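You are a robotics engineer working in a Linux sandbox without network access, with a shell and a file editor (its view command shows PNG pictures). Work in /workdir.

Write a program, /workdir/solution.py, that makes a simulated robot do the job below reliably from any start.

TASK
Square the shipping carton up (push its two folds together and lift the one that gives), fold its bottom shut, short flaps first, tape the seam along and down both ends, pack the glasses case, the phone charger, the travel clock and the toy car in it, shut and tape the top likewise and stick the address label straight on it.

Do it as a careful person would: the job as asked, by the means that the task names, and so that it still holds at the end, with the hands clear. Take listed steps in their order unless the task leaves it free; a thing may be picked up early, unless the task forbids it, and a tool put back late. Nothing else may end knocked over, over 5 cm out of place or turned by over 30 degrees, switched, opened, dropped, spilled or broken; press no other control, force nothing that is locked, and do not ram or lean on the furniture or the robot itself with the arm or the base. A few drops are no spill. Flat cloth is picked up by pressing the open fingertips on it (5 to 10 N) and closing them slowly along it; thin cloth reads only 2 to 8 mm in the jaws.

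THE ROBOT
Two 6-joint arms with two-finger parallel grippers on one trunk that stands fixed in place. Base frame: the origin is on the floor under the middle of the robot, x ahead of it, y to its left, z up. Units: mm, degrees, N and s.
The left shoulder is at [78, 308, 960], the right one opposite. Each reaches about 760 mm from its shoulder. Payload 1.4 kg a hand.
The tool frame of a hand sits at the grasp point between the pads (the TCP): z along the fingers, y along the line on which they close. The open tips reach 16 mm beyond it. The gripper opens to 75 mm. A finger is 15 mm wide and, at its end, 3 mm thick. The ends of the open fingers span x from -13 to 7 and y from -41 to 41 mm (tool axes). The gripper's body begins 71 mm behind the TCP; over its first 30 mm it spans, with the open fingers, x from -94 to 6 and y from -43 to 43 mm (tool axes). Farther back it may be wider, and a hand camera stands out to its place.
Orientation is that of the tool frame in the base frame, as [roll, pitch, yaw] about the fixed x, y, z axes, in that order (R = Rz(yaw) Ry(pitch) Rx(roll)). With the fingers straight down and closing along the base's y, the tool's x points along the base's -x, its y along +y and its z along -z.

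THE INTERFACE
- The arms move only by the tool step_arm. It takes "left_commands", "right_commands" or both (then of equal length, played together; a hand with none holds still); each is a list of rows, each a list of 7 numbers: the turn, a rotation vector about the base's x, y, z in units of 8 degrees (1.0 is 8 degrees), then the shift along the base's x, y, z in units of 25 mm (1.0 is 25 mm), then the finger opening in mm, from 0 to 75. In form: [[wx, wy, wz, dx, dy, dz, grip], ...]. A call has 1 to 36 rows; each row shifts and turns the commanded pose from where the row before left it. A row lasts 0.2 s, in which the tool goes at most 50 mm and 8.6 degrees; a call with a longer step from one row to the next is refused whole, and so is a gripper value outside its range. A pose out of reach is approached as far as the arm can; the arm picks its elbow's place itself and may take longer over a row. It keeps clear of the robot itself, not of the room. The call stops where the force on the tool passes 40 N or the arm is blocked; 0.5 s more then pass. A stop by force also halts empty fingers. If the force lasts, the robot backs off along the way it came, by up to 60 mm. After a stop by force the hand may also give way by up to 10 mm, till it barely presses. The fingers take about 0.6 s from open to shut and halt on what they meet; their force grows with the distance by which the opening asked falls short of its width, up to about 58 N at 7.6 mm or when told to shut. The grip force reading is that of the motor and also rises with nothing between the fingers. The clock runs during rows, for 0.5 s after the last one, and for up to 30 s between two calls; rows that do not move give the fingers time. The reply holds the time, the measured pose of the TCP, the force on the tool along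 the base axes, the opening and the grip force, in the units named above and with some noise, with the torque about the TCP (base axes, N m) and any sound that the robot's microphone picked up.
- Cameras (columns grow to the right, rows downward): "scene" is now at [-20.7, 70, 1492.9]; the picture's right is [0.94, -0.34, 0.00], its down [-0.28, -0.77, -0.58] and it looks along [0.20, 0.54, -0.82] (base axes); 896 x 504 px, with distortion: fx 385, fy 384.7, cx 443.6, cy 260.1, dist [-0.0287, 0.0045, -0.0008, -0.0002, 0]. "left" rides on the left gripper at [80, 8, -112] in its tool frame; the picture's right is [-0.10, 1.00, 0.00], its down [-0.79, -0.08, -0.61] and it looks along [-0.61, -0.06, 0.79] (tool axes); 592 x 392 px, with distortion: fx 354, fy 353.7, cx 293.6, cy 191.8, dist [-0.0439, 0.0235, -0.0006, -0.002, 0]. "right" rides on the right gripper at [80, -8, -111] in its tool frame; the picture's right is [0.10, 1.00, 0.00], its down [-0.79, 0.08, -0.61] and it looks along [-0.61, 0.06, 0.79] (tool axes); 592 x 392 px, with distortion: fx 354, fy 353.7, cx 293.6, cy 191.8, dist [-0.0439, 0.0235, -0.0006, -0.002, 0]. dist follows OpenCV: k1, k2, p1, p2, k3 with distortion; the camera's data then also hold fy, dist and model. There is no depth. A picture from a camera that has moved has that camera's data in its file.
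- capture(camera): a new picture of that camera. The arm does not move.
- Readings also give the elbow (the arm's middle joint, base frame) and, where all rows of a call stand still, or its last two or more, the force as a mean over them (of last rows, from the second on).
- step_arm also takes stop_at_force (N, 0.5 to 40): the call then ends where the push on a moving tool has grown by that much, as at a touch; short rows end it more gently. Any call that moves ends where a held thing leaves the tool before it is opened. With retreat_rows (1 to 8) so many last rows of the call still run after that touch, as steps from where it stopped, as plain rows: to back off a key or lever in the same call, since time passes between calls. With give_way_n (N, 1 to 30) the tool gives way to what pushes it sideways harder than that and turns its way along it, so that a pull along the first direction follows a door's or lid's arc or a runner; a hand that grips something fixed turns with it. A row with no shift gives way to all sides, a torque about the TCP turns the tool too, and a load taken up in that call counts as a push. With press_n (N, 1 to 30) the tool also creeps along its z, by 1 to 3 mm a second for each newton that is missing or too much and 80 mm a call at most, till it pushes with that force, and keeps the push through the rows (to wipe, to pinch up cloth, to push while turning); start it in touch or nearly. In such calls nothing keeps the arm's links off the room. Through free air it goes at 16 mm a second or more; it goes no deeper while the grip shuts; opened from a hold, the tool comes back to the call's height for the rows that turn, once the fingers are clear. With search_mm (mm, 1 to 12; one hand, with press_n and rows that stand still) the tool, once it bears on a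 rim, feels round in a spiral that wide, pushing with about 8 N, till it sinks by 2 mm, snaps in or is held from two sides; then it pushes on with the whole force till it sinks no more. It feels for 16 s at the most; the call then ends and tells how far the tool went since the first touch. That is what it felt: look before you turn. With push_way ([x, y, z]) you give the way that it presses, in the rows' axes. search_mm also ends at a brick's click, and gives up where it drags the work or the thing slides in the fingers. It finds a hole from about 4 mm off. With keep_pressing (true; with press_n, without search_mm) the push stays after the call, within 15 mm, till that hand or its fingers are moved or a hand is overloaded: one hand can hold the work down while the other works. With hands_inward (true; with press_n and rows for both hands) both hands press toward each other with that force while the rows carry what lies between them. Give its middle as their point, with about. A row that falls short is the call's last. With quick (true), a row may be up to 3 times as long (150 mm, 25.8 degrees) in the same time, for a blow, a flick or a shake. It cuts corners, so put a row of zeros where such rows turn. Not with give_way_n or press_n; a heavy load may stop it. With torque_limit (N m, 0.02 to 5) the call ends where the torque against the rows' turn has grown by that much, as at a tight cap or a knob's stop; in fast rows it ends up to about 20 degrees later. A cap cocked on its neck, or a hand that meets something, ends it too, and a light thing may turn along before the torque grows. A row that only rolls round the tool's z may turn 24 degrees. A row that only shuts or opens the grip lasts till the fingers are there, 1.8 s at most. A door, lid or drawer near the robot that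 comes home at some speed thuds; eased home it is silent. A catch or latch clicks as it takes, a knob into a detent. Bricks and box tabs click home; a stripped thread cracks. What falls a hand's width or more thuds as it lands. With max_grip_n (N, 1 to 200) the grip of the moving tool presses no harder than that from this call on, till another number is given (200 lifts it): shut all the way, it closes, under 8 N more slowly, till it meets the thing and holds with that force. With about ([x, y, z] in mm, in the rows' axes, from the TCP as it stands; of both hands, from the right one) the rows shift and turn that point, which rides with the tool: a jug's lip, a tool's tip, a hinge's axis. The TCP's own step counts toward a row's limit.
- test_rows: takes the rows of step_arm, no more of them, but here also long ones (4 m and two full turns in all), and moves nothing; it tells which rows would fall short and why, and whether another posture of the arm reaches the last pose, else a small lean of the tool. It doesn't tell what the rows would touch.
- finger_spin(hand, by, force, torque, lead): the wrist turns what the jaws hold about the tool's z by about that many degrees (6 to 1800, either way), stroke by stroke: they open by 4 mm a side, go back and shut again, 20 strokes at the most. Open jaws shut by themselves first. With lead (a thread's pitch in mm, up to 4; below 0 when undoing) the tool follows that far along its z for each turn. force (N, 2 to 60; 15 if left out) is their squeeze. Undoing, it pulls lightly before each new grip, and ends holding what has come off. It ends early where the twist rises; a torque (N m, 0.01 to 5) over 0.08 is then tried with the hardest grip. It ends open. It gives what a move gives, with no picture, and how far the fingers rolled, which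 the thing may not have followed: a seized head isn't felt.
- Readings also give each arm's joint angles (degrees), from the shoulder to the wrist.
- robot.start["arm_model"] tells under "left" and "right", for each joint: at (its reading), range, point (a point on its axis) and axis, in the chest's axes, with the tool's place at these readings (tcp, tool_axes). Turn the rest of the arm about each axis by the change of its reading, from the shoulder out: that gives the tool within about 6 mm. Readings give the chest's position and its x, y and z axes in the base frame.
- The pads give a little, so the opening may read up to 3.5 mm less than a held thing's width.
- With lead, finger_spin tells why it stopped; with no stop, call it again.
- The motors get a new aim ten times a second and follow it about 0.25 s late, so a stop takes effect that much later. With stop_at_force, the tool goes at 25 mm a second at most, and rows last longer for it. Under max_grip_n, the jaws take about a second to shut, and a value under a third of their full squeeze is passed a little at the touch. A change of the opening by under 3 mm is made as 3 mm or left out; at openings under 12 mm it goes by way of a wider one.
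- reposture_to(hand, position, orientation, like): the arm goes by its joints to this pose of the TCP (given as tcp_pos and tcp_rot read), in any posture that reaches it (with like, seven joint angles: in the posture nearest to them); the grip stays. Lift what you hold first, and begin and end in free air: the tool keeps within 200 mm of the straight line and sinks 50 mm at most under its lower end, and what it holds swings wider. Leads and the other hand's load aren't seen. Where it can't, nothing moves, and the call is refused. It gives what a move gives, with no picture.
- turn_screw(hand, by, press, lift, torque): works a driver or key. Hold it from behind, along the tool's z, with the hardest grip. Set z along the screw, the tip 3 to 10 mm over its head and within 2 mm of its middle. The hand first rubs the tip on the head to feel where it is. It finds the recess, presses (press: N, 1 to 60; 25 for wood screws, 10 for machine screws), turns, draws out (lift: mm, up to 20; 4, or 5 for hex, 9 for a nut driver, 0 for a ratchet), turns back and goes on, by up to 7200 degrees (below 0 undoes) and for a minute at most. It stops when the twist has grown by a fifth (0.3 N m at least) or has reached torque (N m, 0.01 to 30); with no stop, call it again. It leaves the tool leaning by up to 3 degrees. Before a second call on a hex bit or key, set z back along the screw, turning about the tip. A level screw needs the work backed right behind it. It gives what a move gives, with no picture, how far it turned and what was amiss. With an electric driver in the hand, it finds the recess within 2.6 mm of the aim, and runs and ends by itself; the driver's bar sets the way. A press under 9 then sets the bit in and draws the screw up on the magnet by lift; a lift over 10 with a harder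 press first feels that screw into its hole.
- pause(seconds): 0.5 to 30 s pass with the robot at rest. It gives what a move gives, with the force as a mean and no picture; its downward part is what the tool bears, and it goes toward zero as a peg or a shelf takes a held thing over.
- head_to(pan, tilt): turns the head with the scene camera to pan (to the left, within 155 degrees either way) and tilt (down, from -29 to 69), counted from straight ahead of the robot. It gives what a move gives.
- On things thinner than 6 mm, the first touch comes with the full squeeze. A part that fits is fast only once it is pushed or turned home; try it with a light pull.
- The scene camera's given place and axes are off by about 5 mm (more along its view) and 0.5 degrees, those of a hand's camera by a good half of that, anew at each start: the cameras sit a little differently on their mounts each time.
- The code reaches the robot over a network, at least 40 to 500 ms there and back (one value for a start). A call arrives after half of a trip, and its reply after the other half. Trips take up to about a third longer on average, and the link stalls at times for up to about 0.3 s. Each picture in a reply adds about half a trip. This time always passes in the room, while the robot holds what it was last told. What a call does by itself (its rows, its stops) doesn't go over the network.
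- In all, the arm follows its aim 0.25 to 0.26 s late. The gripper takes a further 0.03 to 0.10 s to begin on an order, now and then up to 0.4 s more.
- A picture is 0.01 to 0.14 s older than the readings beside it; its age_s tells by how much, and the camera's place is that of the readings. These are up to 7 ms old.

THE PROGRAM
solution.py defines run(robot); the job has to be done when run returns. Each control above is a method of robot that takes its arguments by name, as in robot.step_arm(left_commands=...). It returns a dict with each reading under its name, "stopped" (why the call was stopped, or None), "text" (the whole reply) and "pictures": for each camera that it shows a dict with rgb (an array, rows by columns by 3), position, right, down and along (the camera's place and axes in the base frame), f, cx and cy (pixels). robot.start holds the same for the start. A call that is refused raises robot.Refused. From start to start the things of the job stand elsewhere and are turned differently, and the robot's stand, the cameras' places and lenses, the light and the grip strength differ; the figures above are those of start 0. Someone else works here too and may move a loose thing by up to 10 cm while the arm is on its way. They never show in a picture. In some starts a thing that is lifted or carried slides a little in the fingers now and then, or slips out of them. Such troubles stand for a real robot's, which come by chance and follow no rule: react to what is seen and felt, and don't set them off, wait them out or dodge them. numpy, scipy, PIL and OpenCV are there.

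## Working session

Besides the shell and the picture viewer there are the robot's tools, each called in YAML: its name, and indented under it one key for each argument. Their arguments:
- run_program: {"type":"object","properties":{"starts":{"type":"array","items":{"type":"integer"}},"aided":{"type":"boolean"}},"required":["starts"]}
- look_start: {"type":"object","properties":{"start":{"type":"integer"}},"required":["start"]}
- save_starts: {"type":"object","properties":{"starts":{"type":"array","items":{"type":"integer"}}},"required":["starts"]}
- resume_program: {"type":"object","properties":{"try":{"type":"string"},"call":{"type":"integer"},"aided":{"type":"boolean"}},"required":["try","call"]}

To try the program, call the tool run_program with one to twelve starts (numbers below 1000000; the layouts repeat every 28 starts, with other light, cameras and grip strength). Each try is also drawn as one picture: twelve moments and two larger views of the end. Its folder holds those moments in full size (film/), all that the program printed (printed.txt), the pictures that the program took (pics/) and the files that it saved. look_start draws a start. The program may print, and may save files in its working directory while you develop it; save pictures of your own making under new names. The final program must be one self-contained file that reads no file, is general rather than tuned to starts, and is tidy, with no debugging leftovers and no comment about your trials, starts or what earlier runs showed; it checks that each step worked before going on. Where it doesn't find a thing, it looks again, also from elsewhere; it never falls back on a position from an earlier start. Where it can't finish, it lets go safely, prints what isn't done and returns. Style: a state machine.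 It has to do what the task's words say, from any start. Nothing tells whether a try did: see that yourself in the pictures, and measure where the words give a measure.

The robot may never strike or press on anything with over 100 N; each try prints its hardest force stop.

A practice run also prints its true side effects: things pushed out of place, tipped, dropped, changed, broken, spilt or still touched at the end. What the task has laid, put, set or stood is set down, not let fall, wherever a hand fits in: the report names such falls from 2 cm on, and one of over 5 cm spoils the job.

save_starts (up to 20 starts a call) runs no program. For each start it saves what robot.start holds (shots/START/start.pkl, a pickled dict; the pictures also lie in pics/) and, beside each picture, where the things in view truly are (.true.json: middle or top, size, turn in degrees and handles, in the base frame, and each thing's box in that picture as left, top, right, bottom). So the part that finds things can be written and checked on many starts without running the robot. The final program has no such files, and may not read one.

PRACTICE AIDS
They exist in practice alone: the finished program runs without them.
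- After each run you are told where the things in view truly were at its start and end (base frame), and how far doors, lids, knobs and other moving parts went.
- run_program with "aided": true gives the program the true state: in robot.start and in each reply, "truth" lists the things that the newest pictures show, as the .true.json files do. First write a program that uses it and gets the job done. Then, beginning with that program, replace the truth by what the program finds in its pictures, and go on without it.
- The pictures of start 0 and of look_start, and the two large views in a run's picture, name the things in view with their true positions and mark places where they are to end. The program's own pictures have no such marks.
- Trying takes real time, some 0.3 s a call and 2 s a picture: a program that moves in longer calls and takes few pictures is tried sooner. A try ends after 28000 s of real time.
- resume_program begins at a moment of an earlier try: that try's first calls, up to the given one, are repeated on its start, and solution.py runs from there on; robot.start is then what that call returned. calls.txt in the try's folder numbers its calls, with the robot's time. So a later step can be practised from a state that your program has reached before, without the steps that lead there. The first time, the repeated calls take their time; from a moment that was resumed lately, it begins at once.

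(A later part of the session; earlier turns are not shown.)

```bash
cd /workdir && cat src/g_job.py src/z_run.py; cat dev/hooks.py dev/build.py
```

```text
# ---------------------------------------------------------------- the job

CAMERA_AT = vec(80, 0, -112)                     # in the tool's axes
CLEAR_SIGHT = unit(vec(-0.38, 0, 0.92))          # where a hand camera looks past the fingers


class Job:
    """The state machine. Each state looks, acts, checks what came of it and returns the next state."""

    def __init__(self, robot):
        self.robot = robot
        self.body = Body(robot)
        self.eyes = Eyes(robot, self.body)
        self.things = {}

    def obstacles(self, *spared):
        return sum((thing.bulk for name, thing in self.things.items() if name not in spared), TRUNK)

    def plan(self, ways, *spared):
        chosen = plan(self.body, self.obstacles('carton', *spared), ways)
        if least(chosen) < SCANT:
            raise Setback('the hands have no room')
        return chosen

    def best_spot(self, ways_at, margin, *spared):
        """Where the carton leaves the hands most room for a step; it stays where it is if that will do."""
        carton, table, obstacles = self.things['carton'], self.things['table'], self.obstacles('carton', *spared)
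        rng = np.random.default_rng(0)
        outline = replace(carton, centre=NONE, yaw=0).blocks.balls(40)

        def merit(spot, to_beat):
            balls = carried(outline, spot.centre, spot.R)
            on_top = ((balls[:, :3] - table.centre) @ table.R[:, 1]).min() + SHAPES['table'].half[0, 1] + 45
            room = min(obstacles.gaps(balls).min() - margin, on_top, AMPLE)
            effort = norm(spot.centre - carton.centre) / 60 + abs(spot.yaw - carton.yaw) / 25 + 4 * (spot is not carton)
            if room - effort > max(to_beat, -10):
                return min(room, least(plan(self.body, obstacles, ways_at(spot), (1, 0.3)), 'merit')) - effort
            return -1e3

        best = (merit(carton, -1e3), carton)
        for spread in [None] * 500 + list(np.geomspace(40, 6, 60)):
            if spread:
                spot = best[1].moved(vec(*rng.normal(0, spread, 2), 0), rng.normal(0, spread / 3))
            else:
                spot = replace(carton, centre=on_table(rng.uniform((340, -200), (600, 280))), yaw=rng.uniform(-140, 0))
            best = max(best, (merit(spot, best[0]), spot), key=lambda pair: pair[0])
        return best[1]

    def approach(self, **aims):
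        for hand, aim in aims.items():
            self.body.arms[hand].grip = aim.grip
        self.body.travel(self.obstacles(), **aims)
        self.body.settle(*aims, tolerance=2)

    def perform(self, ways, step=8.0):
        """Plan a step, bring the hands to its beginning and lead them through it."""
        paths = {hand: choice.aims for hand, choice in self.plan(ways).items()}
        self.approach(**{hand: path[0] for hand, path in paths.items()})
        self.body.go(step=step, turn=4, **{hand: path[1:] for hand, path in paths.items()})

    def find_carton(self, expected=None):
        self.things['carton'] = expected or self.things['carton']
        self.park()
        self.things['carton'] = self.see_carton(self.eyes.view(), self.things['carton'])
        return self.things['carton']

    def shift_carton(self, goal):
        carton = self.things['carton']
        means = [dragging] if carton.corner < 25 else [partial(carrying, side=0), partial(carrying, side=3)]
        for share in (1, 0.6, 0.3):
            part = carton.moved((goal.centre - carton.centre) * share, (goal.yaw - carton.yaw) * share)
            room, ways = max(((least(plan(self.body, self.obstacles('carton'), ways)), ways)
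                              for ways in (way(carton, part) for way in means)), key=lambda pair: pair[0])
            if room >= SCANT:
                self.perform(ways)
                return self.find_carton(part)
        raise Setback('the hands have no room to shift the carton')

    def make_room(self, ways_at, *spared, margin=0.0):
        """Shift the carton, if need be, to where the hands have room for a step; tell where it is then."""
        carton = self.things['carton']
        for enough in (15, 11, 8, SCANT):
            if least(plan(self.body, self.obstacles('carton', *spared), ways_at(carton))) >= enough and \
                    self.obstacles('carton', *spared).gaps(carton.blocks.balls()).min() >= enough + margin - 8:
                break
            goal = self.best_spot(ways_at, margin, *spared)
            if goal is carton:
                break
            carton = self.shift_carton(goal)
        return carton

    def park(self, *hands, posture=PARKED):
        self.body.travel(self.obstacles(), **{hand: self.body.arms[hand].posture(posture) for hand in hands or HANDS})

    def viewpoints(self, hand, target, distances, tilt):
        """Free postures in which a hand's camera looks at a point."""
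        arm, rng, postures = self.body.arms[hand], np.random.default_rng(0), []
        for _ in range(500):
            R = rot(heading(rng.uniform(0, 360)), rng.uniform(0, tilt)) @ axes(-Z, heading(rng.uniform(0, 360)))
            R = R @ axes(CLEAR_SIGHT, X).T
            postures.append(arm.joints(Aim(target, R, CAMERA_AT + CLEAR_SIGHT * rng.uniform(*distances))))
        postures = np.array(postures)
        free = self.body.clearance(self.obstacles(), **{hand: postures}).min(axis=1) > 40
        return postures[free & (joint_room(postures) > 8)]

    def look_round(self):
        self.robot.head_to(pan=self.robot.start['head pan, tilt'][0], tilt=52)
        self.park()
        view = self.eyes.view()
        self.things = {name: thing for name, (score, thing) in survey(view).items()}
        return self.calibrate

    def calibrate(self):
        carton, shots = self.things['carton'], [('scene', self.eyes.raw('scene'))]
        for hand in HANDS:
            postures, chosen = self.viewpoints(hand, carton.centre, (250, 370), 45), []
            for _ in range(10):
                unlike = [norm((postures - q) * (1, 1, 1, 1, 1.5, 0.6)) for q in chosen or [postures.mean(axis=0)]]
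                chosen.append(postures[np.min(unlike, axis=0).argmax()])
            for q in sorted(chosen, key=lambda q: q[5]):
                self.body.travel(self.obstacles(), **{hand: self.body.arms[hand].posture(q)})
                shots.append((hand, self.eyes.raw(hand)))
            self.park(hand)
        self.things['carton'], shares = self.eyes.calibrate(shots, carton)
        view = self.eyes.view()
        for name in self.things.keys() - {'carton'}:
            thing = self.things[name]
            self.things[name] = search(view, thing, CUES[name](view), [thing.centre], 30, thing.yaw + vec(-2, 0, 2), 3)[1]
        return self.square_up

    def square_up(self):
        carton, body = self.make_room(squaring), self.body
        chosen = self.plan(squaring(carton))
        (lean, aside), stance = chosen['left'].numbers, chosen['right'].numbers
        u, v, _ = carton.R.T

        def hold_down(lean, depth):
            before = pin(carton, lean, -14, aside)
            body.reach(left=before.by(Z * 12))
            level = body.feel(-Z, left=before.by(-Z * BOARD))['left'] + Z * 3.3
            body.reach(left=before.by(level), tolerance=0.9)
            body.reach(left=pin(carton, lean, depth, aside).by(level), step=5, tolerance=0.9)
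            body.go(left=body.left.aim.by(-Z * 3, push=v * 2 - Z * 13))

        def swing(corners, force):
            body.go(step=7, right=[on_fold(carton, corner, *stance).by(level, push=force * (Z * cos(corner) / 4 - u))
                                   for corner in corners])

        beside = on_fold(carton, 0, *stance).by(u * 18)
        self.approach(left=pin(carton, 28, -20, aside).by(Z * 35), right=beside.by(Z * 35))
        level = body.feel(-Z, right=beside.by(-Z * 2))['right'] + Z
        body.reach(right=beside.by(level))
        if carton.corner < 5:
            hold_down(28, 5)
            swing((0, 5, 15, 22), 4)
            swing((12, 5, 0), 1)
            body.go(right=beside.by(level))
            body.go(left=body.left.aim.by(Z * 5 - v * 5, push=NONE))
        hold_down(lean, lean / 4 + 2)
        swing((0, 5, 15, 30), 4)
        swing(range(45, 91, 15), 2.5)
        swing(range(105, 151, 15), 2.5)
        body.go(right=[on_fold(carton, corner, *stance).by(u * (150 - corner) * 0.4) for corner in range(150, 70, -15)], step=6)
        body.go(left=[body.left.aim.by(Z * 8, push=NONE), pin(carton, 28, -30, aside).by(Z * 25)], step=8)
        self.find_carton(replace(carton, corner=85).moved(-u * WIDTH / 2 * cos(carton.corner)))
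        return self.tip_over

    def tip_over(self):
        carton = self.make_room(tipping)
        self.perform(tipping(carton))
        carton = self.find_carton(replace(carton, corner=90).tipped())
        return self.tip_over if carton.lying else self.pack if any(carton.lower) else self.fold_short_flaps

    def fold_short_flaps(self):
        carton = self.make_room(folding_short)
        self.perform(folding_short(carton))
        self.find_carton(with_flaps(carton, short=84))
        return self.fold_long_flaps

    def fold_long_flaps(self):
        return None
def run(robot):
    job = Job(robot)
    state = job.look_round
    while state:
        state = state()
# appended to the sources in development builds: logging, saving and resuming
import pickle,time,traceback,os
np.set_printoptions(precision=1,suppress=True,linewidth=220)
class Dev: truth=None; log=None; n=0; t=0; T={}; job=None; shots=None; tn={}
def say(*a):
    if Dev.log is None: Dev.log=open('log.txt','w')
    print(*[('%.1f'%x if isinstance(x,float) else x) for x in a],file=Dev.log,flush=True)
class Spy:
    def __init__(s,robot): s.r=robot; s.start=robot.start; s.Refused=robot.Refused
    def __getattr__(s,name):
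        def call(**k):
            Dev.n+=1; r=getattr(s.r,name)(**k); Dev.t=r.get('time_s',Dev.t); Dev.truth=r.get('truth')
            for t in r.get('truth') or []: n=t['name'].replace('shipping carton','C'); Dev.T[n]=t; Dev.tn[n]=Dev.n
            odd=[l[:260] for l in r['text'].split('\n') if l and not l.startswith(('taken','time_s','chest','head p','left joints allow','right joints allow')+tuple(h+'_'+k for h in HANDS for k in ('tcp','force:','wrist','width','gripper_f','joint','elbow','mean')))]
            if odd: say('  >>',Dev.n,*odd)
            if name=='capture':
                Dev.shots=Dev.shots or open('shots.pkl','wb'); c=k['camera']
                pickle.dump((Dev.n,c,r['pictures'][c],freeze(),r.get('truth')),Dev.shots); Dev.shots.flush()
            return r
        return call
def freeze():
    j=Dev.job; return dict(arms=j.body.arms,eyes={k:v for k,v in j.eyes.__dict__.items() if k not in('robot','body')},job={k:v for k,v in j.__dict__.items() if k not in('robot','body','eyes')})
def thaw(j,d):
    for h in HANDS: j.body.arms[h].__dict__.update(d['arms'][h].__dict__)
    j.eyes.__dict__.update(d['eyes']); j.__dict__.update(d['job'])
def truth():
    T={n:t for n,t in Dev.T.items() if Dev.tn[n]==Dev.n}
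    return ' '.join('%s=%.0f'%(''.join('k' if w=='back' else w[0] for w in n.split()[1:]),t['now']) for n,t in sorted(T.items()) if 'now' in t and abs(t['now'])>2.5 and n not in('C back wall','C left wall'))+(' C=%s,%s,%s'%(vec(*T['C']['centre']),T['C']['yaw'],T['C']['tilt']) if 'C' in T else '')
_move=Body.move
def move(self,left=None,right=None,**k):
    r=_move(self,left,right,**k); st=[f.name for f in traceback.extract_stack()[-6:-1]]
    if 'travel' not in st and 'settle' not in st:
        say('  %d %s'%(Dev.n,[n for n in st if n not in('go','reach')][-1]),*['%s e%s F%s w%.0f'%(a.hand[0],a.miss().round(),a.force.round(),a.width) for a,p in zip(self.arms.values(),(left,right)) if p],truth())
        if FILM and any(n in st for n in FILM): self.robot.capture(camera='scene')
    return r
Body.move=move
def true_carton(c,truth):
    """the carton as the truth list has it, given its expected attitude"""
    T={t['name'].replace('shipping carton','C'):t for t in truth}; T['C front wall']=T.get('C'); sw=any(c.lower)
    names=('right','front','left','back') if sw else ('right','back','left','front'); ends=('top','bottom') if sw else ('bottom','top')
    k=[T[n]['now'] for n in('C left wall','C right wall') if n in T]+[180-T[n]['now'] for n in('C back wall',) if n in T]
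    c=replace(c,corner=(180-k[0] if sw else k[0]) if k else c.corner,upper=tuple(T.get('C %s %s flap'%(n,ends[0]),{'now':a})['now'] for n,a in zip(names,c.upper)))
    for corner in ([c.corner] if k else [None]):
        best=None
        for corner in ([c.corner] if k else np.arange(2,136,1.)):
            o=replace(c,centre=Z*TABLE_TOP,yaw=0,corner=corner); P=[]
            for s,n in enumerate(names):
                if T.get('C %s wall'%n): P.append(((o.flap(s).hinge+o.flap(s,-1).hinge)/2,T['C %s wall'%n]['centre']))
                for e,en in zip((1,-1),ends):
                    if 'C %s %s flap'%(n,en) in T: P.append((o.flap(s,e).hinge,T['C %s %s flap'%(n,en)]['pivot']))
            if len(P)<2: say('!! no truth'); return c
            A,B=np.array(P).transpose(1,0,2); a,b=A-A.mean(0),B-B.mean(0); yaw=atan2(cross(a,b)[:,2].sum(),(a*b)[:,:2].sum()); R=rot(Z,yaw); t=(B.mean(0)-R@A.mean(0))*(1,1,0)
            r=(norm(A@R.T+t-B).max()+abs(corner-c.corner)*.02,replace(o,centre=on_table(t),yaw=yaw))
            if best is None or r[0]<best[0]: best=r
    if best[0]>6: say('!! carton misfit',best[0])
    return best[1]
def tell(c): return '(%.0f %.0f %.1f) %s c%.0f %s'%(*c.centre[:2],c.yaw,'LS'[not c.lying],c.corner,np.round(c.upper).astype(int))
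_see=getattr(Job,'see_carton',None)
def see_carton(self,view,c,*a,**k):
    t=true_carton(c,Dev.truth) if Dev.truth else None
    if _see and not TRUTH: r=_see(self,view,c,*a,**k); say('  seen',Dev.n,tell(r),'true',t and tell(t)); return r
    say('  carton',Dev.n,'meant',tell(c),'true',tell(t)); return t
Job.see_carton=see_carton
def brief(ch): return ' '.join('%s %.0f/%.0f %s'%(h[0],c.room,c.merit,c.numbers.round().astype(int)) for h,c in ch.items())
def spy(cls,name,show):
    f=getattr(cls,name)
    def g(*a,**k): r=f(*a,**k); say('  '+name,show(r)); return r
    setattr(cls,name,g)
spy(Job,'plan',brief); spy(Body,'feel',lambda r:[round(float(v.sum()),1) for v in r.values()])
def register():
    import sys,types
    m=sys.modules.setdefault('prog',types.ModuleType('prog'))
    for c in (Chain,Arm,Aim,Load,Thing,Carton,Blocks,View,Flap): c.__module__='prog'; setattr(m,c.__name__,c)
register()
def run(robot):
    robot=Spy(robot)
    if 'left_tcp_pos' not in robot.start: robot.start=robot.pause(seconds=0.5)
    job=Dev.job=Job(robot); state=job.look_round
    if RESUME:
        n,name,d=pickle.load(open(RESUME,'rb')); thaw(job,d); state=getattr(job,FIRST or name); Dev.n+=n
    while state and state.__name__ not in STOP:
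        pickle.dump((Dev.n,state.__name__,freeze()),open('s%04d_%s.pkl'%(Dev.n,state.__name__),'wb')); say('==',state.__name__,Dev.n,'t',Dev.t,'cpu',time.process_time())
        try: state=job.step(state) if hasattr(job,'step') and not STRICT else state()
        except Exception as e: say(traceback.format_exc()[-700:] if not isinstance(e,Setback) else 'SETBACK %s'%e); print('failed in',state.__name__,e); return
    name=state.__name__ if state else 'end'; pickle.dump((Dev.n,name,freeze()),open('s%04d_%s.pkl'%(Dev.n,name),'wb')); say('== stop',name,Dev.n,Dev.t)
    try: 'extra' in globals() and extra(job)
    except Exception as e: say(traceback.format_exc()[-700:]); print('extra failed',e)
# build.py final | build.py [STOP=a,b] [FILM=a,b] [RESUME=runs/x/sNNNN_state.pkl] [FIRST=state] [STRICT=0] [X=dev/extra.py]
import sys,glob
src='\n\n'.join(open(f).read() for f in sorted(glob.glob('/workdir/src/*.py')))
src=src.replace('\n\n\n    # ---','\n\n    # ---')
if sys.argv[1:]!=['final']:
    o=dict(a.split('=') for a in sys.argv[1:])
    src+='\nSTOP=%r; FILM=%r; RESUME=%r; FIRST=%r; STRICT=%s\n'%(o.get('STOP','').split(','),[f for f in o.get('FILM','').split(',') if f],o.get('RESUME') and '/workdir/'+glob.glob(o['RESUME'])[0],o.get('FIRST'),o.get('STRICT','1'))
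    src+='TRUTH=%s\n'%o.get('TRUTH',0)+open('/workdir/dev/hooks.py').read()+(open(o['X']).read() if 'X' in o else '')
compile(src,'solution.py','exec'); open('/workdir/solution.py','w').write(src)
```

```bash
cd /workdir && cat src/d_sight.py src/e_things.py
```

```text
# ---------------------------------------------------------------- sight

class View:
    """A picture, its camera's place, and the parts of the robot that hide some of it."""

    def __init__(self, picture, screens):
        self.light = np.log(cv2.GaussianBlur(np.asarray(picture['rgb'], np.float32), (0, 0), 0.7) + 8)
        self.p = vec(*picture['position'])
        self.R = axes(vec(*picture['along']), vec(*picture['right']))
        self.K = np.array([[picture['f'], 0, picture['cx']], [0, picture.get('fy', picture['f']), picture['cy']],
                           [0, 0, 1]], float)
        self.distortion = vec(*picture.get('dist', [0] * 5))
        self.screens = screens[norm(screens[:, :3] - self.p) > 75]

    def moved(self, shift, turn):
        """The same view from a camera shifted and turned; what hides things near the camera goes along."""
        view = copy.copy(self)
        view.p, view.R = self.p + shift, turn @ self.R
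        view.screens = carried(self.screens - (*self.p, 0), view.p, turn)
        return view

    def project(self, points):
        local = (points - self.p) @ self.R
        depth = np.maximum(local[..., 2], 1)
        x, y = local[..., 0] / depth, local[..., 1] / depth
        square = np.minimum(x * x + y * y, 3)
        k1, k2, p1, p2, k3 = self.distortion
        scale = 1 + square * (k1 + square * (k2 + square * k3)) + 2 * np.clip(p1 * y + p2 * x, -0.1, 0.1)
        return np.stack([self.K[0, 0] * (x * scale + p2 * square) + self.K[0, 2],
                         self.K[1, 1] * (y * scale + p1 * square) + self.K[1, 2]], axis=-1)

    def shows(self, points, margin=0.03):
        """Which points are in the picture and not behind the robot."""
        pixels, distance = self.project(points), norm(points - self.p)
        centres = self.screens[:, :3] - self.p
        along = np.clip(unit(points - self.p) @ centres.T, 0, distance[..., None])
        aside = dot(centres, centres) - 2 * along * (unit(points - self.p) @ centres.T) + along ** 2
        hidden = (aside < (self.screens[:, 3] + margin * norm(centres)) ** 2).any(axis=-1)
        return ~hidden & (pixels > 3).all(axis=-1) & (pixels < vec(*self.light.shape[1::-1]) - 4).all(axis=-1)

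    def hidden(self):
        """A mask of the pixels that the robot may hide."""
        mask = np.zeros(self.light.shape[:2], np.uint8)
        for *centre, radius in self.screens:
            ring = axes(centre - self.p, Y)[:, :2] @ [cos(np.arange(0, 360, 30)), sin(np.arange(0, 360, 30))]
            cv2.fillPoly(mask, [self.project(centre + ring.T * (radius + 14)).astype(np.int32)], 1)
        return mask > 0


def sample(image, pixels):
    """An image's values at these pixels, with its channels last."""
    flat = pixels.reshape(-1, pixels.shape[-2], 2).astype(np.float32)
    parts = [cv2.remap(image, flat[k:k + 30000], None, cv2.INTER_LINEAR, borderMode=cv2.BORDER_REPLICATE)
             for k in range(0, len(flat), 30000)]
    return np.concatenate(parts).reshape(pixels.shape[:-1] + (-1,))


def contrast(inside, outside):
    """With one channel, how much higher the inside is; with more, how much it differs."""
    step = inside - outside
    return step[..., 0] if step.shape[-1] == 1 else norm(step)


class Outline:
    """Points on those edges of some blocks that a view shows against something farther off."""

    def __init__(self, view, blocks, spacing, covers=Blocks()):
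        index, local, along = blocks.edge_points(spacing)
        points = blocks.world(index, local)
        rays, distance = unit(points - view.p), norm(points - view.p)
        aside = unit(cross(rays, blocks.world(index, local + along) - points))
        one, other = (blocks.depths(view.p, unit(rays + sign * aside / distance[:, None])) - distance
                      for sign in (0.3, -0.3))
        keep = (np.minimum(one, other) > -4) & (np.minimum(one, other) < 12) & (np.maximum(one, other) > 25)
        keep &= covers.depths(view.p, rays) > distance - 2
        self.index, self.local, self.along = index[keep], local[keep], along[keep]
        self.outward = (aside * np.sign(one - other)[:, None])[keep]

    def points(self, blocks):
        return blocks.world(self.index, self.local)

    def normals(self, view, blocks):
        """The way out of the outline at each point, in the picture."""
        pixels = view.project(self.points(blocks))
        normals = unit(view.project(blocks.world(self.index, self.local + self.along)) - pixels)[:, ::-1] * (1, -1)
        return normals * np.sign(dot(view.project(self.points(blocks) + self.outward) - pixels, normals))[:, None]


def find_edges(cue, pixels, normals, reach):
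    """How far along each normal the clearest edge of the cue lies, and how clear it is."""
    steps = np.arange(-reach - 1.5, reach + 1.6, 0.5)
    profile = sample(cue, pixels[:, None] + normals[:, None] * steps[:, None])
    strength = contrast(profile[:, :-4], profile[:, 4:])
    steps = steps[2:-2]
    best = np.clip((strength * (1 - 0.5 * (steps / (reach + 1)) ** 2)).argmax(axis=1), 1, len(steps) - 2)
    before, peak, after = (strength[np.arange(len(best)), best + k] for k in (-1, 0, 1))
    between = np.clip(0.5 * (before - after) / np.minimum(before - 2 * peak + after, -1e-6), -1, 1)
    return steps[best] + 0.5 * between, peak


def fit_edges(model, cues, spread, reaches, spacing=6.0, covers=Blocks()):
    """The changes to a model that lay its outlines on the cues' edges, and each view's share of points that fit.

    model(changes) gives a view and some blocks for each cue; spread is how large each change may well be.
    """
    changes = np.zeros(len(spread))
    for reach in reaches:
        scene = model(changes)
        outlines = [Outline(view, blocks, spacing, covers) for view, blocks in scene]
        found = []
        for (view, blocks), outline, cue in zip(scene, outlines, cues):
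            points, normals = outline.points(blocks), outline.normals(view, blocks)
            found.append((normals, view.shows(points), *find_edges(cue, view.project(points), normals, reach)))
        normals, shown, offsets, strength = map(np.concatenate, zip(*found))
        places = [dot(normals, np.concatenate([view.project(outline.points(blocks))
                                               for (view, blocks), outline in zip(model(changes + nudge), outlines)]))
                  for nudge in np.vstack([0 * spread, np.diag(0.01 * spread)])]
        slopes = (places[1:] - places[0]).T / (0.01 * spread)
        step, noise = np.zeros(len(spread)), max(0.6, reach / 4)
        for _ in range(6):
            weights = shown * np.clip(2 * strength - 0.6, 0, 1) / (noise ** 2 + (offsets - slopes @ step) ** 2)
            step = np.linalg.solve((slopes.T * weights) @ slopes + np.diag(spread ** -2.0),
                                   (slopes.T * weights) @ offsets - changes / spread ** 2)
        changes = changes + step
    return changes, [(shown & (abs(offsets) < 1.5) & (strength > 0.4)).sum() / max(shown.sum(), 0.25 * len(shown))
                     for _, shown, offsets, strength in found]


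def scan(view, cue, thing, radius, yaws, stride=5.0):
    """The place within a radius, and the yaw among those given, at which a thing's outline shows best."""
    ticks = np.arange(-(radius // stride), radius // stride + 1) * stride
    shifts = np.stack(np.meshgrid(ticks, ticks, [0]), axis=-1).reshape(-1, 1, 3)
    open_view = 1 - view.hidden().astype(np.float32)
    best = (-np.inf, thing)
    for yaw in yaws:
        turned = thing.moved(NONE, yaw - thing.yaw)
        blocks = turned.blocks
        outline = Outline(view, blocks, max(7.0, blocks.half.max() / 8))
        points = outline.points(blocks)
        aside = outline.normals(view, blocks) * (1.2 + 0.6 * stride * view.K[0, 0] / norm(thing.centre - view.p))
        pixels = view.project(points + shifts)
        clear = np.clip(contrast(sample(cue, pixels - aside), sample(cue, pixels + aside)), -0.5, 1.3)
        seen = sample(open_view, pixels)[..., 0]
        scores = dot(np.tanh(clear), seen) / np.maximum(seen.sum(axis=1), 0.75 * len(points))
        if scores.max() > best[0]:
            best = (scores.max(), turned.moved(shifts[scores.argmax(), 0]))
    return best


def blobs(view, cue, height, size, count=4):
    """The places at some height over the table where the cue stands out most over a patch of this size."""
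    grid = np.stack(np.meshgrid(np.arange(-100, 1000, 5.0), np.arange(-900, 900, 5.0), [height]), axis=-1)[:, :, 0]
    pixels = view.project(grid)
    inside = (pixels > 0).all(axis=-1) & (pixels < view.light.shape[1::-1]).all(axis=-1)
    plan = sample(cue, pixels)[..., 0]
    plan = (cv2.GaussianBlur(plan, (0, 0), size / 20) - cv2.GaussianBlur(plan, (0, 0), size / 9)) * inside
    peaks = plan * (plan == cv2.dilate(plan, np.ones((9, 9))))
    return grid.reshape(-1, 3)[np.argsort(-peaks, axis=None)[:count]]


class Eyes:
    """The three cameras, with the faults of their mounts."""

    def __init__(self, robot, body):
        self.robot, self.body = robot, body
        self.faults = {camera: np.zeros(6) for camera in ('scene', *HANDS)}

    def raw(self, camera):
        """A view placed as the robot reads it, with the posture of the arm that carries the camera."""
        picture = self.robot.capture(camera=camera)['pictures'][camera]
        arms = self.body.arms
        screens = [arm.nominal.balls(arm.q, arm.width) if hand == camera else arm.balls(arm.q)
                   for hand, arm in arms.items()]
        view = View(picture, np.vstack(screens))
        return (view, arms[camera].reading, arms[camera].q) if camera in arms else (view,)

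    @staticmethod
    def corrected(faults, chain, view, reading=None, q=None):
        """A raw view, placed where its camera truly was."""
        shift, turn = NONE, np.eye(3)
        if reading:
            p, R = chain.pose(q)
            turn = R @ reading[1].T
            shift = p + turn @ (view.p - reading[0]) - view.p
        view = view.moved(shift, turn)
        view.p, view.R = view.p + view.R @ faults[:3], view.R @ from_rotvec(faults[3:])
        return view

    def view(self, camera='scene'):
        chain = self.body.arms[camera].chain if camera in HANDS else None
        return self.corrected(self.faults[camera], chain, *self.raw(camera))

    def calibrate(self, shots, thing):
        """Find the faults of arms and cameras from raw views of one thing; tell where it is and how each view fits."""
        arm_spread = [1, 0.4, 0.4, 1.3, 1.8, 2.2, 4, 3, 3, 0.6, 0.5, 2.5, 2.5, 3, 0.25, 0.25, 0.2]
        spread = vec(*arm_spread, *arm_spread, 5, 5, 8, 0.5, 0.5, 0.5, 15, 15, 3)

        def unpack(changes):
            chains = {hand: Chain(hand, changes[k:k + 11]) for hand, k in zip(HANDS, (0, 17))}
            faults = {'left': changes[11:17], 'right': changes[28:34], 'scene': changes[34:40]}
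            return chains, faults, thing.moved(vec(*changes[40:42], 0), changes[42])

        def model(changes):
            chains, faults, placed = unpack(changes)
            blocks = placed.blocks
            return [(self.corrected(faults[camera], chains.get(camera), *shot), blocks) for camera, shot in shots]

        cues = [brownness(shot[0]) for _, shot in shots]
        changes, shares = fit_edges(model, cues, spread, (50, 35, 20, 10, 5, 3, 3), spacing=8)
        chains, self.faults, placed = unpack(changes)
        for hand, arm in self.body.arms.items():
            q = arm.joints(arm.aim)
            arm.chain = chains[hand]
            arm.aim = arm.posture(q)
        return placed, shares


# Cues: images in which a thing stands out from its surroundings by about 1.

def brownness(view):
    return (view.light[..., 0] - view.light[..., 2]) / 0.3


def red_tint(view):
    tint = view.light[..., 0] - view.light[..., 1]
    return tint - np.median(tint)


def redness(view):
    return np.clip(red_tint(view) - 0.25, 0, 0.5) / 0.35


def leather(view):
    tint = cv2.GaussianBlur(red_tint(view), (0, 0), 1)
    near_red = cv2.dilate((tint > 0.6).astype(np.float32), np.ones((7, 7)))
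    return np.clip(tint, 0, 0.3) / 0.2 * (1 - near_red)


def tealness(view):
    return np.clip(-red_tint(view), 0, 0.5) / 0.3


def whiteness(view):
    return view.light.min(axis=2) / 0.25


def darkness(view):
    return -view.light[..., 0] / 0.6


def colour(view):
    return view.light / 0.25
# ---------------------------------------------------------------- the things

LENGTH, WIDTH, BOARD, FLAP, SLOT = 220.0, 150.0, 3.7, 76.0, 6.0
LONG_HINGE, SHORT_HINGE = 50.7, 46.8             # from the middle of the walls
LEAFLET_LEAN = 33.0

SHAPES = {
    'table': Blocks(upright((0, 0, -1), (1200, 820, 2))),
    'leaflet': Blocks((rot(X, -LEAFLET_LEAN) @ Z * 148.5, rot(X, -LEAFLET_LEAN), (210, 1, 148.5))),
    'tray': Blocks(upright((0, 0, 13), (240, 200, 2))),
    'feeder': Blocks(upright((0, 10, 37), (120, 100, 74))),
    'label': Blocks(upright((0, 0, 74.5), (76, 114, 1))),
    'gun': Blocks(upright((-90, -17, 29), (125, 20, 30)),
                  *(upright((35, 8, 29), (108, 21.5, 50), yaw) for yaw in np.arange(0, 180, 22.5))),
    'case': Blocks(upright((0, 0, 22), (145, 54, 22)), upright((0, 0, 22), (133, 42, 36))),
    'charger': Blocks(upright((0, 0, 31), (30, 42, 2))),
    'clock': Blocks(upright((0, 0, 32), (56, 28, 56))),
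    'car': Blocks(upright((0, 0, 20), (30, 76, 16)), upright((0, 0, 34), (28, 34, 14))),
}
# What is in the arms' way, where that is more; nothing is known of the room on either side of the table.
BULK = {
    'table': Blocks(upright((-700, -200, 0), (200, 1600, 2000)), upright((700, -200, 0), (200, 1600, 2000))),
    'tray': Blocks(upright((0, 0, 7), (240, 200, 14))),
    'gun': SHAPES['gun'] + Blocks(upright((115, -30, 29), (82, 70, 58)), upright((35, -5, 29), (130, 90, 58))),
    'charger': Blocks(upright((0, 0, 18), (30, 42, 28))),
}
CUES = {'carton': brownness, 'table': colour, 'leaflet': whiteness, 'tray': colour, 'feeder': darkness,
        'label': whiteness, 'gun': brownness, 'case': leather, 'charger': whiteness, 'clock': tealness, 'car': redness}
GOODS = ('case', 'car', 'clock', 'charger')


@dataclass
class Thing:
    """A rigid thing on the table."""
    name: str
    centre: np.ndarray
    yaw: float = 0.0

    @cached_property
    def R(self):
        return rot(Z, self.yaw)

    @property
    def blocks(self):
        return SHAPES[self.name].placed(self.centre, self.R)

    @property
    def bulk(self):
        return BULK[self.name].placed(self.centre, self.R) if self.name in BULK else self.blocks

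    def point(self, *local):
        return self.centre + self.R @ local

    def moved(self, shift, turn=0.0):
        return replace(self, centre=self.centre + shift, yaw=self.yaw + turn)


@dataclass
class Flap:
    """The hinge of a flap: its middle, the ways along it, into the carton and up the open flap, and its length."""
    hinge: np.ndarray
    along: np.ndarray
    inward: np.ndarray
    up: np.ndarray
    length: float

    def radial(self, angle):
        return self.up * cos(angle) + self.inward * sin(angle)

    def normal(self, angle):
        """The way that the flap's outer face looks."""
        return self.radial(angle - 90)

    def point(self, angle, radius, off=0.0, along=0.0):
        return self.hinge + self.radial(angle) * radius + self.normal(angle) * off + self.along * along

    def block(self, angle):
        return (self.point(angle, FLAP / 2), np.transpose([self.along, self.normal(angle), self.radial(angle)]),
                (self.length / 2, BOARD / 2, FLAP / 2))


@dataclass
class Carton(Thing):
    """The carton. Its centre is the spot of the table under its middle, and its x runs along its length.

    Its walls make the angle corner with each other. Its sides count from the end at +x to the left;
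    upper and lower hold their flaps' angles. A lying carton's upper flaps point to its -y.
    """
    lying: bool = True
    corner: float = 2.0
    upper: tuple = (0, 0, 0, 0)
    lower: tuple = (0, 0, 0, 0)

    @cached_property
    def frame(self):
        """The middle of the walls, and axes with z toward the upper flaps."""
        if self.lying:
            return self.centre + Z * (BOARD + WIDTH / 2 * sin(self.corner)), self.R @ rot(X, 90)
        return self.centre + Z * (LONG_HINGE + (BOARD / 2 if any(self.lower) else FLAP)), self.R

    def flap(self, side, end=1):
        middle, R = self.frame
        length, width = R[:, 0] * LENGTH, R @ heading(self.corner) * WIDTH
        out, along = ((length, width), (width, -length), (-length, -width), (-width, length))[side]
        inward, up = cross(R[:, 2], unit(along)), R[:, 2] * end
        hinge = middle + out / 2 - inward * BOARD / 2 + up * (LONG_HINGE if side % 2 else SHORT_HINGE)
        return Flap(hinge, unit(along), inward, up, norm(along) - SLOT)

    @cached_property
    def blocks(self):
        blocks = []
        for side in range(4):
            upper, lower = self.flap(side), self.flap(side, -1)
            blocks += [upper.block(self.upper[side]), lower.block(self.lower[side]),
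                       ((upper.hinge + lower.hinge) / 2, np.transpose([upper.along, upper.inward, upper.up]),
                        ((upper.length + SLOT) / 2, BOARD / 2, norm(upper.hinge - lower.hinge) / 2))]
        return Blocks(*blocks)

    def tipped(self):
        """The carton after a quarter turn that takes its top to its +y."""
        if self.lying:
            return replace(self, lying=False)
        upper, lower = (tuple(angles[side] for side in (0, 3, 2, 1)) for angles in (self.lower, self.upper))
        return replace(self, lying=True, upper=upper, lower=lower, corner=180 - self.corner)


def on_table(point):
    return vec(point[0], point[1], TABLE_TOP)


def refine(view, thing, cue, reaches=(5, 3, 2), covers=Blocks()):
    """A thing's exact place, from a near guess, and the share of its outline that shows there."""
    def placed(changes):
        return thing.moved(vec(*changes[:2], 0), changes[2])

    spacing = max(3.0, thing.blocks.half.max() / 30)
    changes, shares = fit_edges(lambda changes: [(view, placed(changes).blocks)], [cue], vec(15, 15, 8),
                                reaches, spacing, covers)
    return placed(changes), shares[0]


def search(view, thing, cue, seeds, radius, yaws, stride=5.0):
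    """The best match of a thing near any of the seeds, with its score."""
    score, found = max((scan(view, cue, replace(thing, centre=on_table(seed)), radius, yaws, stride)
                        for seed in seeds), key=lambda match: match[0])
    return score, refine(view, found, cue, (stride + 1, 3, 2))[0]


def survey(view):
    """All things on the table as one view shows them, each with the score of its match."""
    found = {}

    def find(thing, seeds, radius, yaws, stride):
        found[thing.name] = search(view, thing, CUES[thing.name](view), seeds, radius, yaws, stride)
        return found[thing.name][1]

    carton = find(Carton('carton', NONE), blobs(view, brownness(view), 750, 300), 48, range(0, 180, 4), 8)
    find(Thing('gun', NONE), blobs(view, redness(view), 790, 110, 3), 56, range(0, 360, 8), 8)
    clock = find(Thing('clock', NONE), blobs(view, tealness(view), 780, 50, 3), 15, range(0, 180, 8), 3)
    case = find(Thing('case', NONE), [clock.centre], 160, range(0, 180, 6), 5)
    find(Thing('car', NONE), [clock.centre], 160, range(0, 180, 8), 4)
    tray = find(Thing('tray', NONE), [(clock.centre + case.centre) / 2], 45, range(0, 180, 2), 3)
    find(Thing('charger', NONE), [tray.centre], 110, range(0, 180, 10), 4)
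    print_closed = cv2.morphologyEx(whiteness(view), cv2.MORPH_CLOSE, np.ones((5, 5)))
    label = find(Thing('label', NONE), blobs(view, print_closed, 815, 80, 12), 20, range(0, 180, 5), 4)
    find(Thing('feeder', NONE), [label.centre], 36, [label.yaw, label.yaw - 180], 4)
    leaflet = find(Thing('leaflet', NONE), [carton.centre + X * 200], 320, range(-150, -30, 3), 8)
    find(Thing('table', NONE), [leaflet.centre], 120, leaflet.yaw + np.arange(-15, 15), 6)
    found['carton'] = found['carton'][0], min((carton, carton.moved(NONE, -180)), key=lambda c: slot_light(view, c))
    return found


def slot_light(view, carton):
    """How light a view is where a flat carton has its two dark slots."""
    slots = [carton.flap(1, end).point(0, radius, BOARD / 2, LENGTH / 2 + aside)
             for end in (1, -1) for radius in range(10, 70, 5) for aside in range(-6, 7)]
    return sample(whiteness(view), view.project(np.array(slots))).reshape(-1, 13).min(axis=1).mean()
```

```bash
cd /workdir; cat dev/all.py dev/mock.py dev/mock_eyes.py dev/ed.py
```

```text
# the program's sources in one namespace
import glob,sys,pickle,json,time
open('/tmp/prog.py','w').write('\n\n'.join(open(f).read() for f in sorted(glob.glob('/workdir/src/*.py')))+'\nSTOP=FILM=[];RESUME=None;TRUTH=0\n'+open('/workdir/dev/hooks.py').read())
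exec(compile(open('/tmp/prog.py').read(),'/tmp/prog.py','exec')); Dev.log=sys.stdout
def shots(run):
    f=open(run+'/shots.pkl','rb'); out=[]
    try:
        while 1: out.append(pickle.load(f))
    except EOFError: return out
class Fake:
    class Refused(Exception): pass
    start=pickle.load(open('/workdir/shots/27/start.pkl','rb'))
    def capture(s,camera): return {'pictures':{camera:s.pic}}
def job_at(d,pic=None):
    j=Dev.job=Job(Fake()); thaw(j,copy.deepcopy(d)); j.robot.pic=pic; return j
def job_of(pattern): return job_at(pickle.load(open(sorted(glob.glob('/workdir/runs/'+pattern))[-1],'rb'))[2])
np.set_printoptions(precision=1,suppress=True,linewidth=200)
def draw(im,view,blocks,col=(0,255,0),k=1,sp=4):
    o=Outline(view,blocks,sp); P=o.points(blocks)
    for (x,y),s in zip((view.project(P)+.5)*k-.5,view.shows(P)):
        if abs(x)<1e4 and abs(y)<1e4: cv2.circle(im,(round(x),round(y)),0,col if s else (255,0,255),-1)
def big(rgb,k=1): return cv2.resize(np.ascontiguousarray(rgb[...,::-1]),None,fx=k,fy=k,interpolation=cv2.INTER_CUBIC)
def tile(ims,cols,out='/tmp/m.png'):
    ims=list(ims)
    while len(ims)%cols: ims.append(ims[0]*0)
    cv2.imwrite(out,np.vstack([np.hstack(ims[i:i+cols]) for i in range(0,len(ims),cols)]))
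TRUE={'tray':'lost property tray','feeder':'label feeder','label':'address label','gun':'red tape gun','case':'glasses case','charger':'phone charger','clock':'travel clock','car':'toy car'}

def layouts(pat='05[12]_*'):
    for run in sorted(glob.glob('/workdir/runs/'+pat),key=lambda r:int(r.split('start')[1])):
        s=int(run.split('start')[1]); f='/workdir/runs/layout%02d.pkl'%s
        if not os.path.exists(f):
            S=shots(run); j=job_at(S[-1][3]); T={t['name']:t for e in S[::-1] for t in e[4]}
            for n,t in TRUE.items():
                if t in T: j.things[n]=Thing(n,on_table(T[t]['centre']),T[t]['yaw'])
            pickle.dump({n:(t.centre,t.yaw) for n,t in j.things.items()},open(f,'wb'))
    for f in sorted(glob.glob('/workdir/runs/layout*.pkl')):
        j=Dev.job=Job(Fake()); j.things={n:(Carton if n=='carton' else Thing)(n,*t) for n,t in pickle.load(open(f,'rb')).items()}
        for a in j.body.arms.values(): a.q=PARKED.copy(); a.forget()
        yield int(f[-6:-4]),j
def brief(ch): return ' '.join('%s %.0f/%.0f %s'%(h[0],c.room,c.merit,c.numbers.round().astype(int)) for h,c in ch.items())
def where(c): return '(%.0f %.0f %.0f)'%(*c.centre[:2],c.yaw)
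# dry run of solution.py from a layout, on a robot that simply follows its rows: mock.py layouts [first state]
import sys,pickle,os,glob,time,traceback
exec(compile(open('/workdir/solution.py').read(),'solution.py','exec'))
class Mock:
    class Refused(Exception): pass
    def __init__(s): s.start=pickle.load(open('/workdir/shots/27/start.pkl','rb')); s.S=dict(s.start,text='',stopped=None); s.t=0
    def step_arm(s,**k):
        for h in HANDS:
            rows=k.get(h+'_commands')
            if rows is None: continue
            assert 1<=len(rows)<=36; n=len(rows)
            for r in rows: assert len(r)==7 and 0<=r[6]<=75 and norm(vec(*r[3:6]))*25<=50 and norm(vec(*r[:3]))*8<=8.6,r
            a=Dev.job.body.arms[h]; q=a.joints(a.aim); p,R=a.nominal.pose(q+a.lag)
            if joint_room(q)<0: print('  !! joint limit',h,q,[f.name for f in traceback.extract_stack()[1:-3]])
            s.S[h+'_tcp_pos']=p; s.S[h+'_tcp_rot']=Rotation.from_matrix(R).as_euler('xyz',degrees=True); s.S[h+'_width']=r[6]
        s.t+=n*.2+.8; return dict(s.S)
    def capture(s,camera): return {'text':'','pictures':{camera:s.start['pictures'][camera]}}
    def __getattr__(s,n): return lambda **k: dict(s.S)
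exec(open('/workdir/dev/mock_eyes.py').read())
Dev.log=open('/tmp/mock.log','w')
for n in ([int(f[-6:-4]) for f in sorted(glob.glob('/workdir/runs/layout*.pkl'))] if sys.argv[1]=='all' else map(int,sys.argv[1].split(','))):
    j=Dev.job=Job(Mock()); j.things={k:(Carton if k=='carton' else Thing)(k,*t) for k,t in pickle.load(open('/workdir/runs/layout%02d.pkl'%n,'rb')).items()}
    j.park(); state=j.square_up; out=Dev.out=[]; t=time.time(); say('#### layout',n)
    try:
        while state and state.__name__ not in STOP and len(out)<150: out.append('|'+''.join(w[0] for w in state.__name__.split('_'))); say('==',state.__name__); pickle.dump(freeze(),open('/tmp/mock_%d_%s.pkl'%(n,state.__name__),'wb')); state=state()
    except Setback as e: out.append('SETBACK %s'%e)
    print(n,' '.join(out),'sim %.0f cpu %.0f'%(j.robot.t,time.time()-t),flush=True)
Job.see_carton=lambda self,view,c,*a,**k:c
_plan=Job.plan; _shift=Job.shift_carton
def _p(self,*a,**k): r=_plan(self,*a,**k); Dev.out.append('%.0f'%least(r)); return r
def _s(self,g): Dev.out.append('>(%.0f %.0f %.0f)'%(*g.centre[:2],g.yaw)); return _shift(self,g)
Job.plan=_p; Job.shift_carton=_s
import glob
def sub(f,*pairs):
    f=f if '/' in f else glob.glob('/workdir/src/*%s*.py'%f)[0]; s=open(f).read()
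    for a,b in zip(pairs[::2],pairs[1::2]):
        assert s.count(a)==1,(f,a,s.count(a)); s=s.replace(a,b)
    open(f,'w').write(s)
def put(f,text,after=None):
    """replace (or add) each def/class in text, at its indentation"""
    import re
    f=f if '/' in f else glob.glob('/workdir/src/*%s*.py'%f)[0]; L=open(f).read().rstrip('\n').split('\n')
    N=text.strip('\n').split('\n'); ind=len(N[0])-len(N[0].lstrip())
    def spans(L):
        out={}
        for i,l in enumerate(L):
            m=re.match(' {%d}(def|class) (\\w+)'%ind,l)
            if m:
                a=i
                while a and L[a-1].strip().startswith('@'): a-=1
                b=i+1
                while b<len(L) and (not L[b].strip() or len(L[b])-len(L[b].lstrip())>ind): b+=1
                while not L[b-1].strip(): b-=1
                out.setdefault(m[2],[]).append((a,b))
        return out
    for name,((a,b),) in spans(N).items():
        S=spans(L)
        if name in S: assert len(S[name])==1,name; (c,d),=S[name]; L[c:d]=N[a:b]
        else: d=S[after][-1][1] if after else len(L); L[d:d]=['']*(1 if ind else 2)+N[a:b]
        after=name
    open(f,'w').write('\n'.join(L)+'\n')
```

```bash
cd /workdir && python3 dev/build.py TRUTH=1 FILM=perform,square_up && timeout 500 python3 dev/mock.py 27,2,8
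```

```text
27 |su >(501 -56 -87) 25 17 |to >(427 25 -81) 25 25 |fsf 22 |flf sim 144 cpu 12
2 |su 17 |to >(492 145 -81) 25 24 |fsf 22 |flf sim 139 cpu 11
8 |su 17 |to >(441 38 -94) 25 23 |fsf 22 |flf sim 127 cpu 11
```

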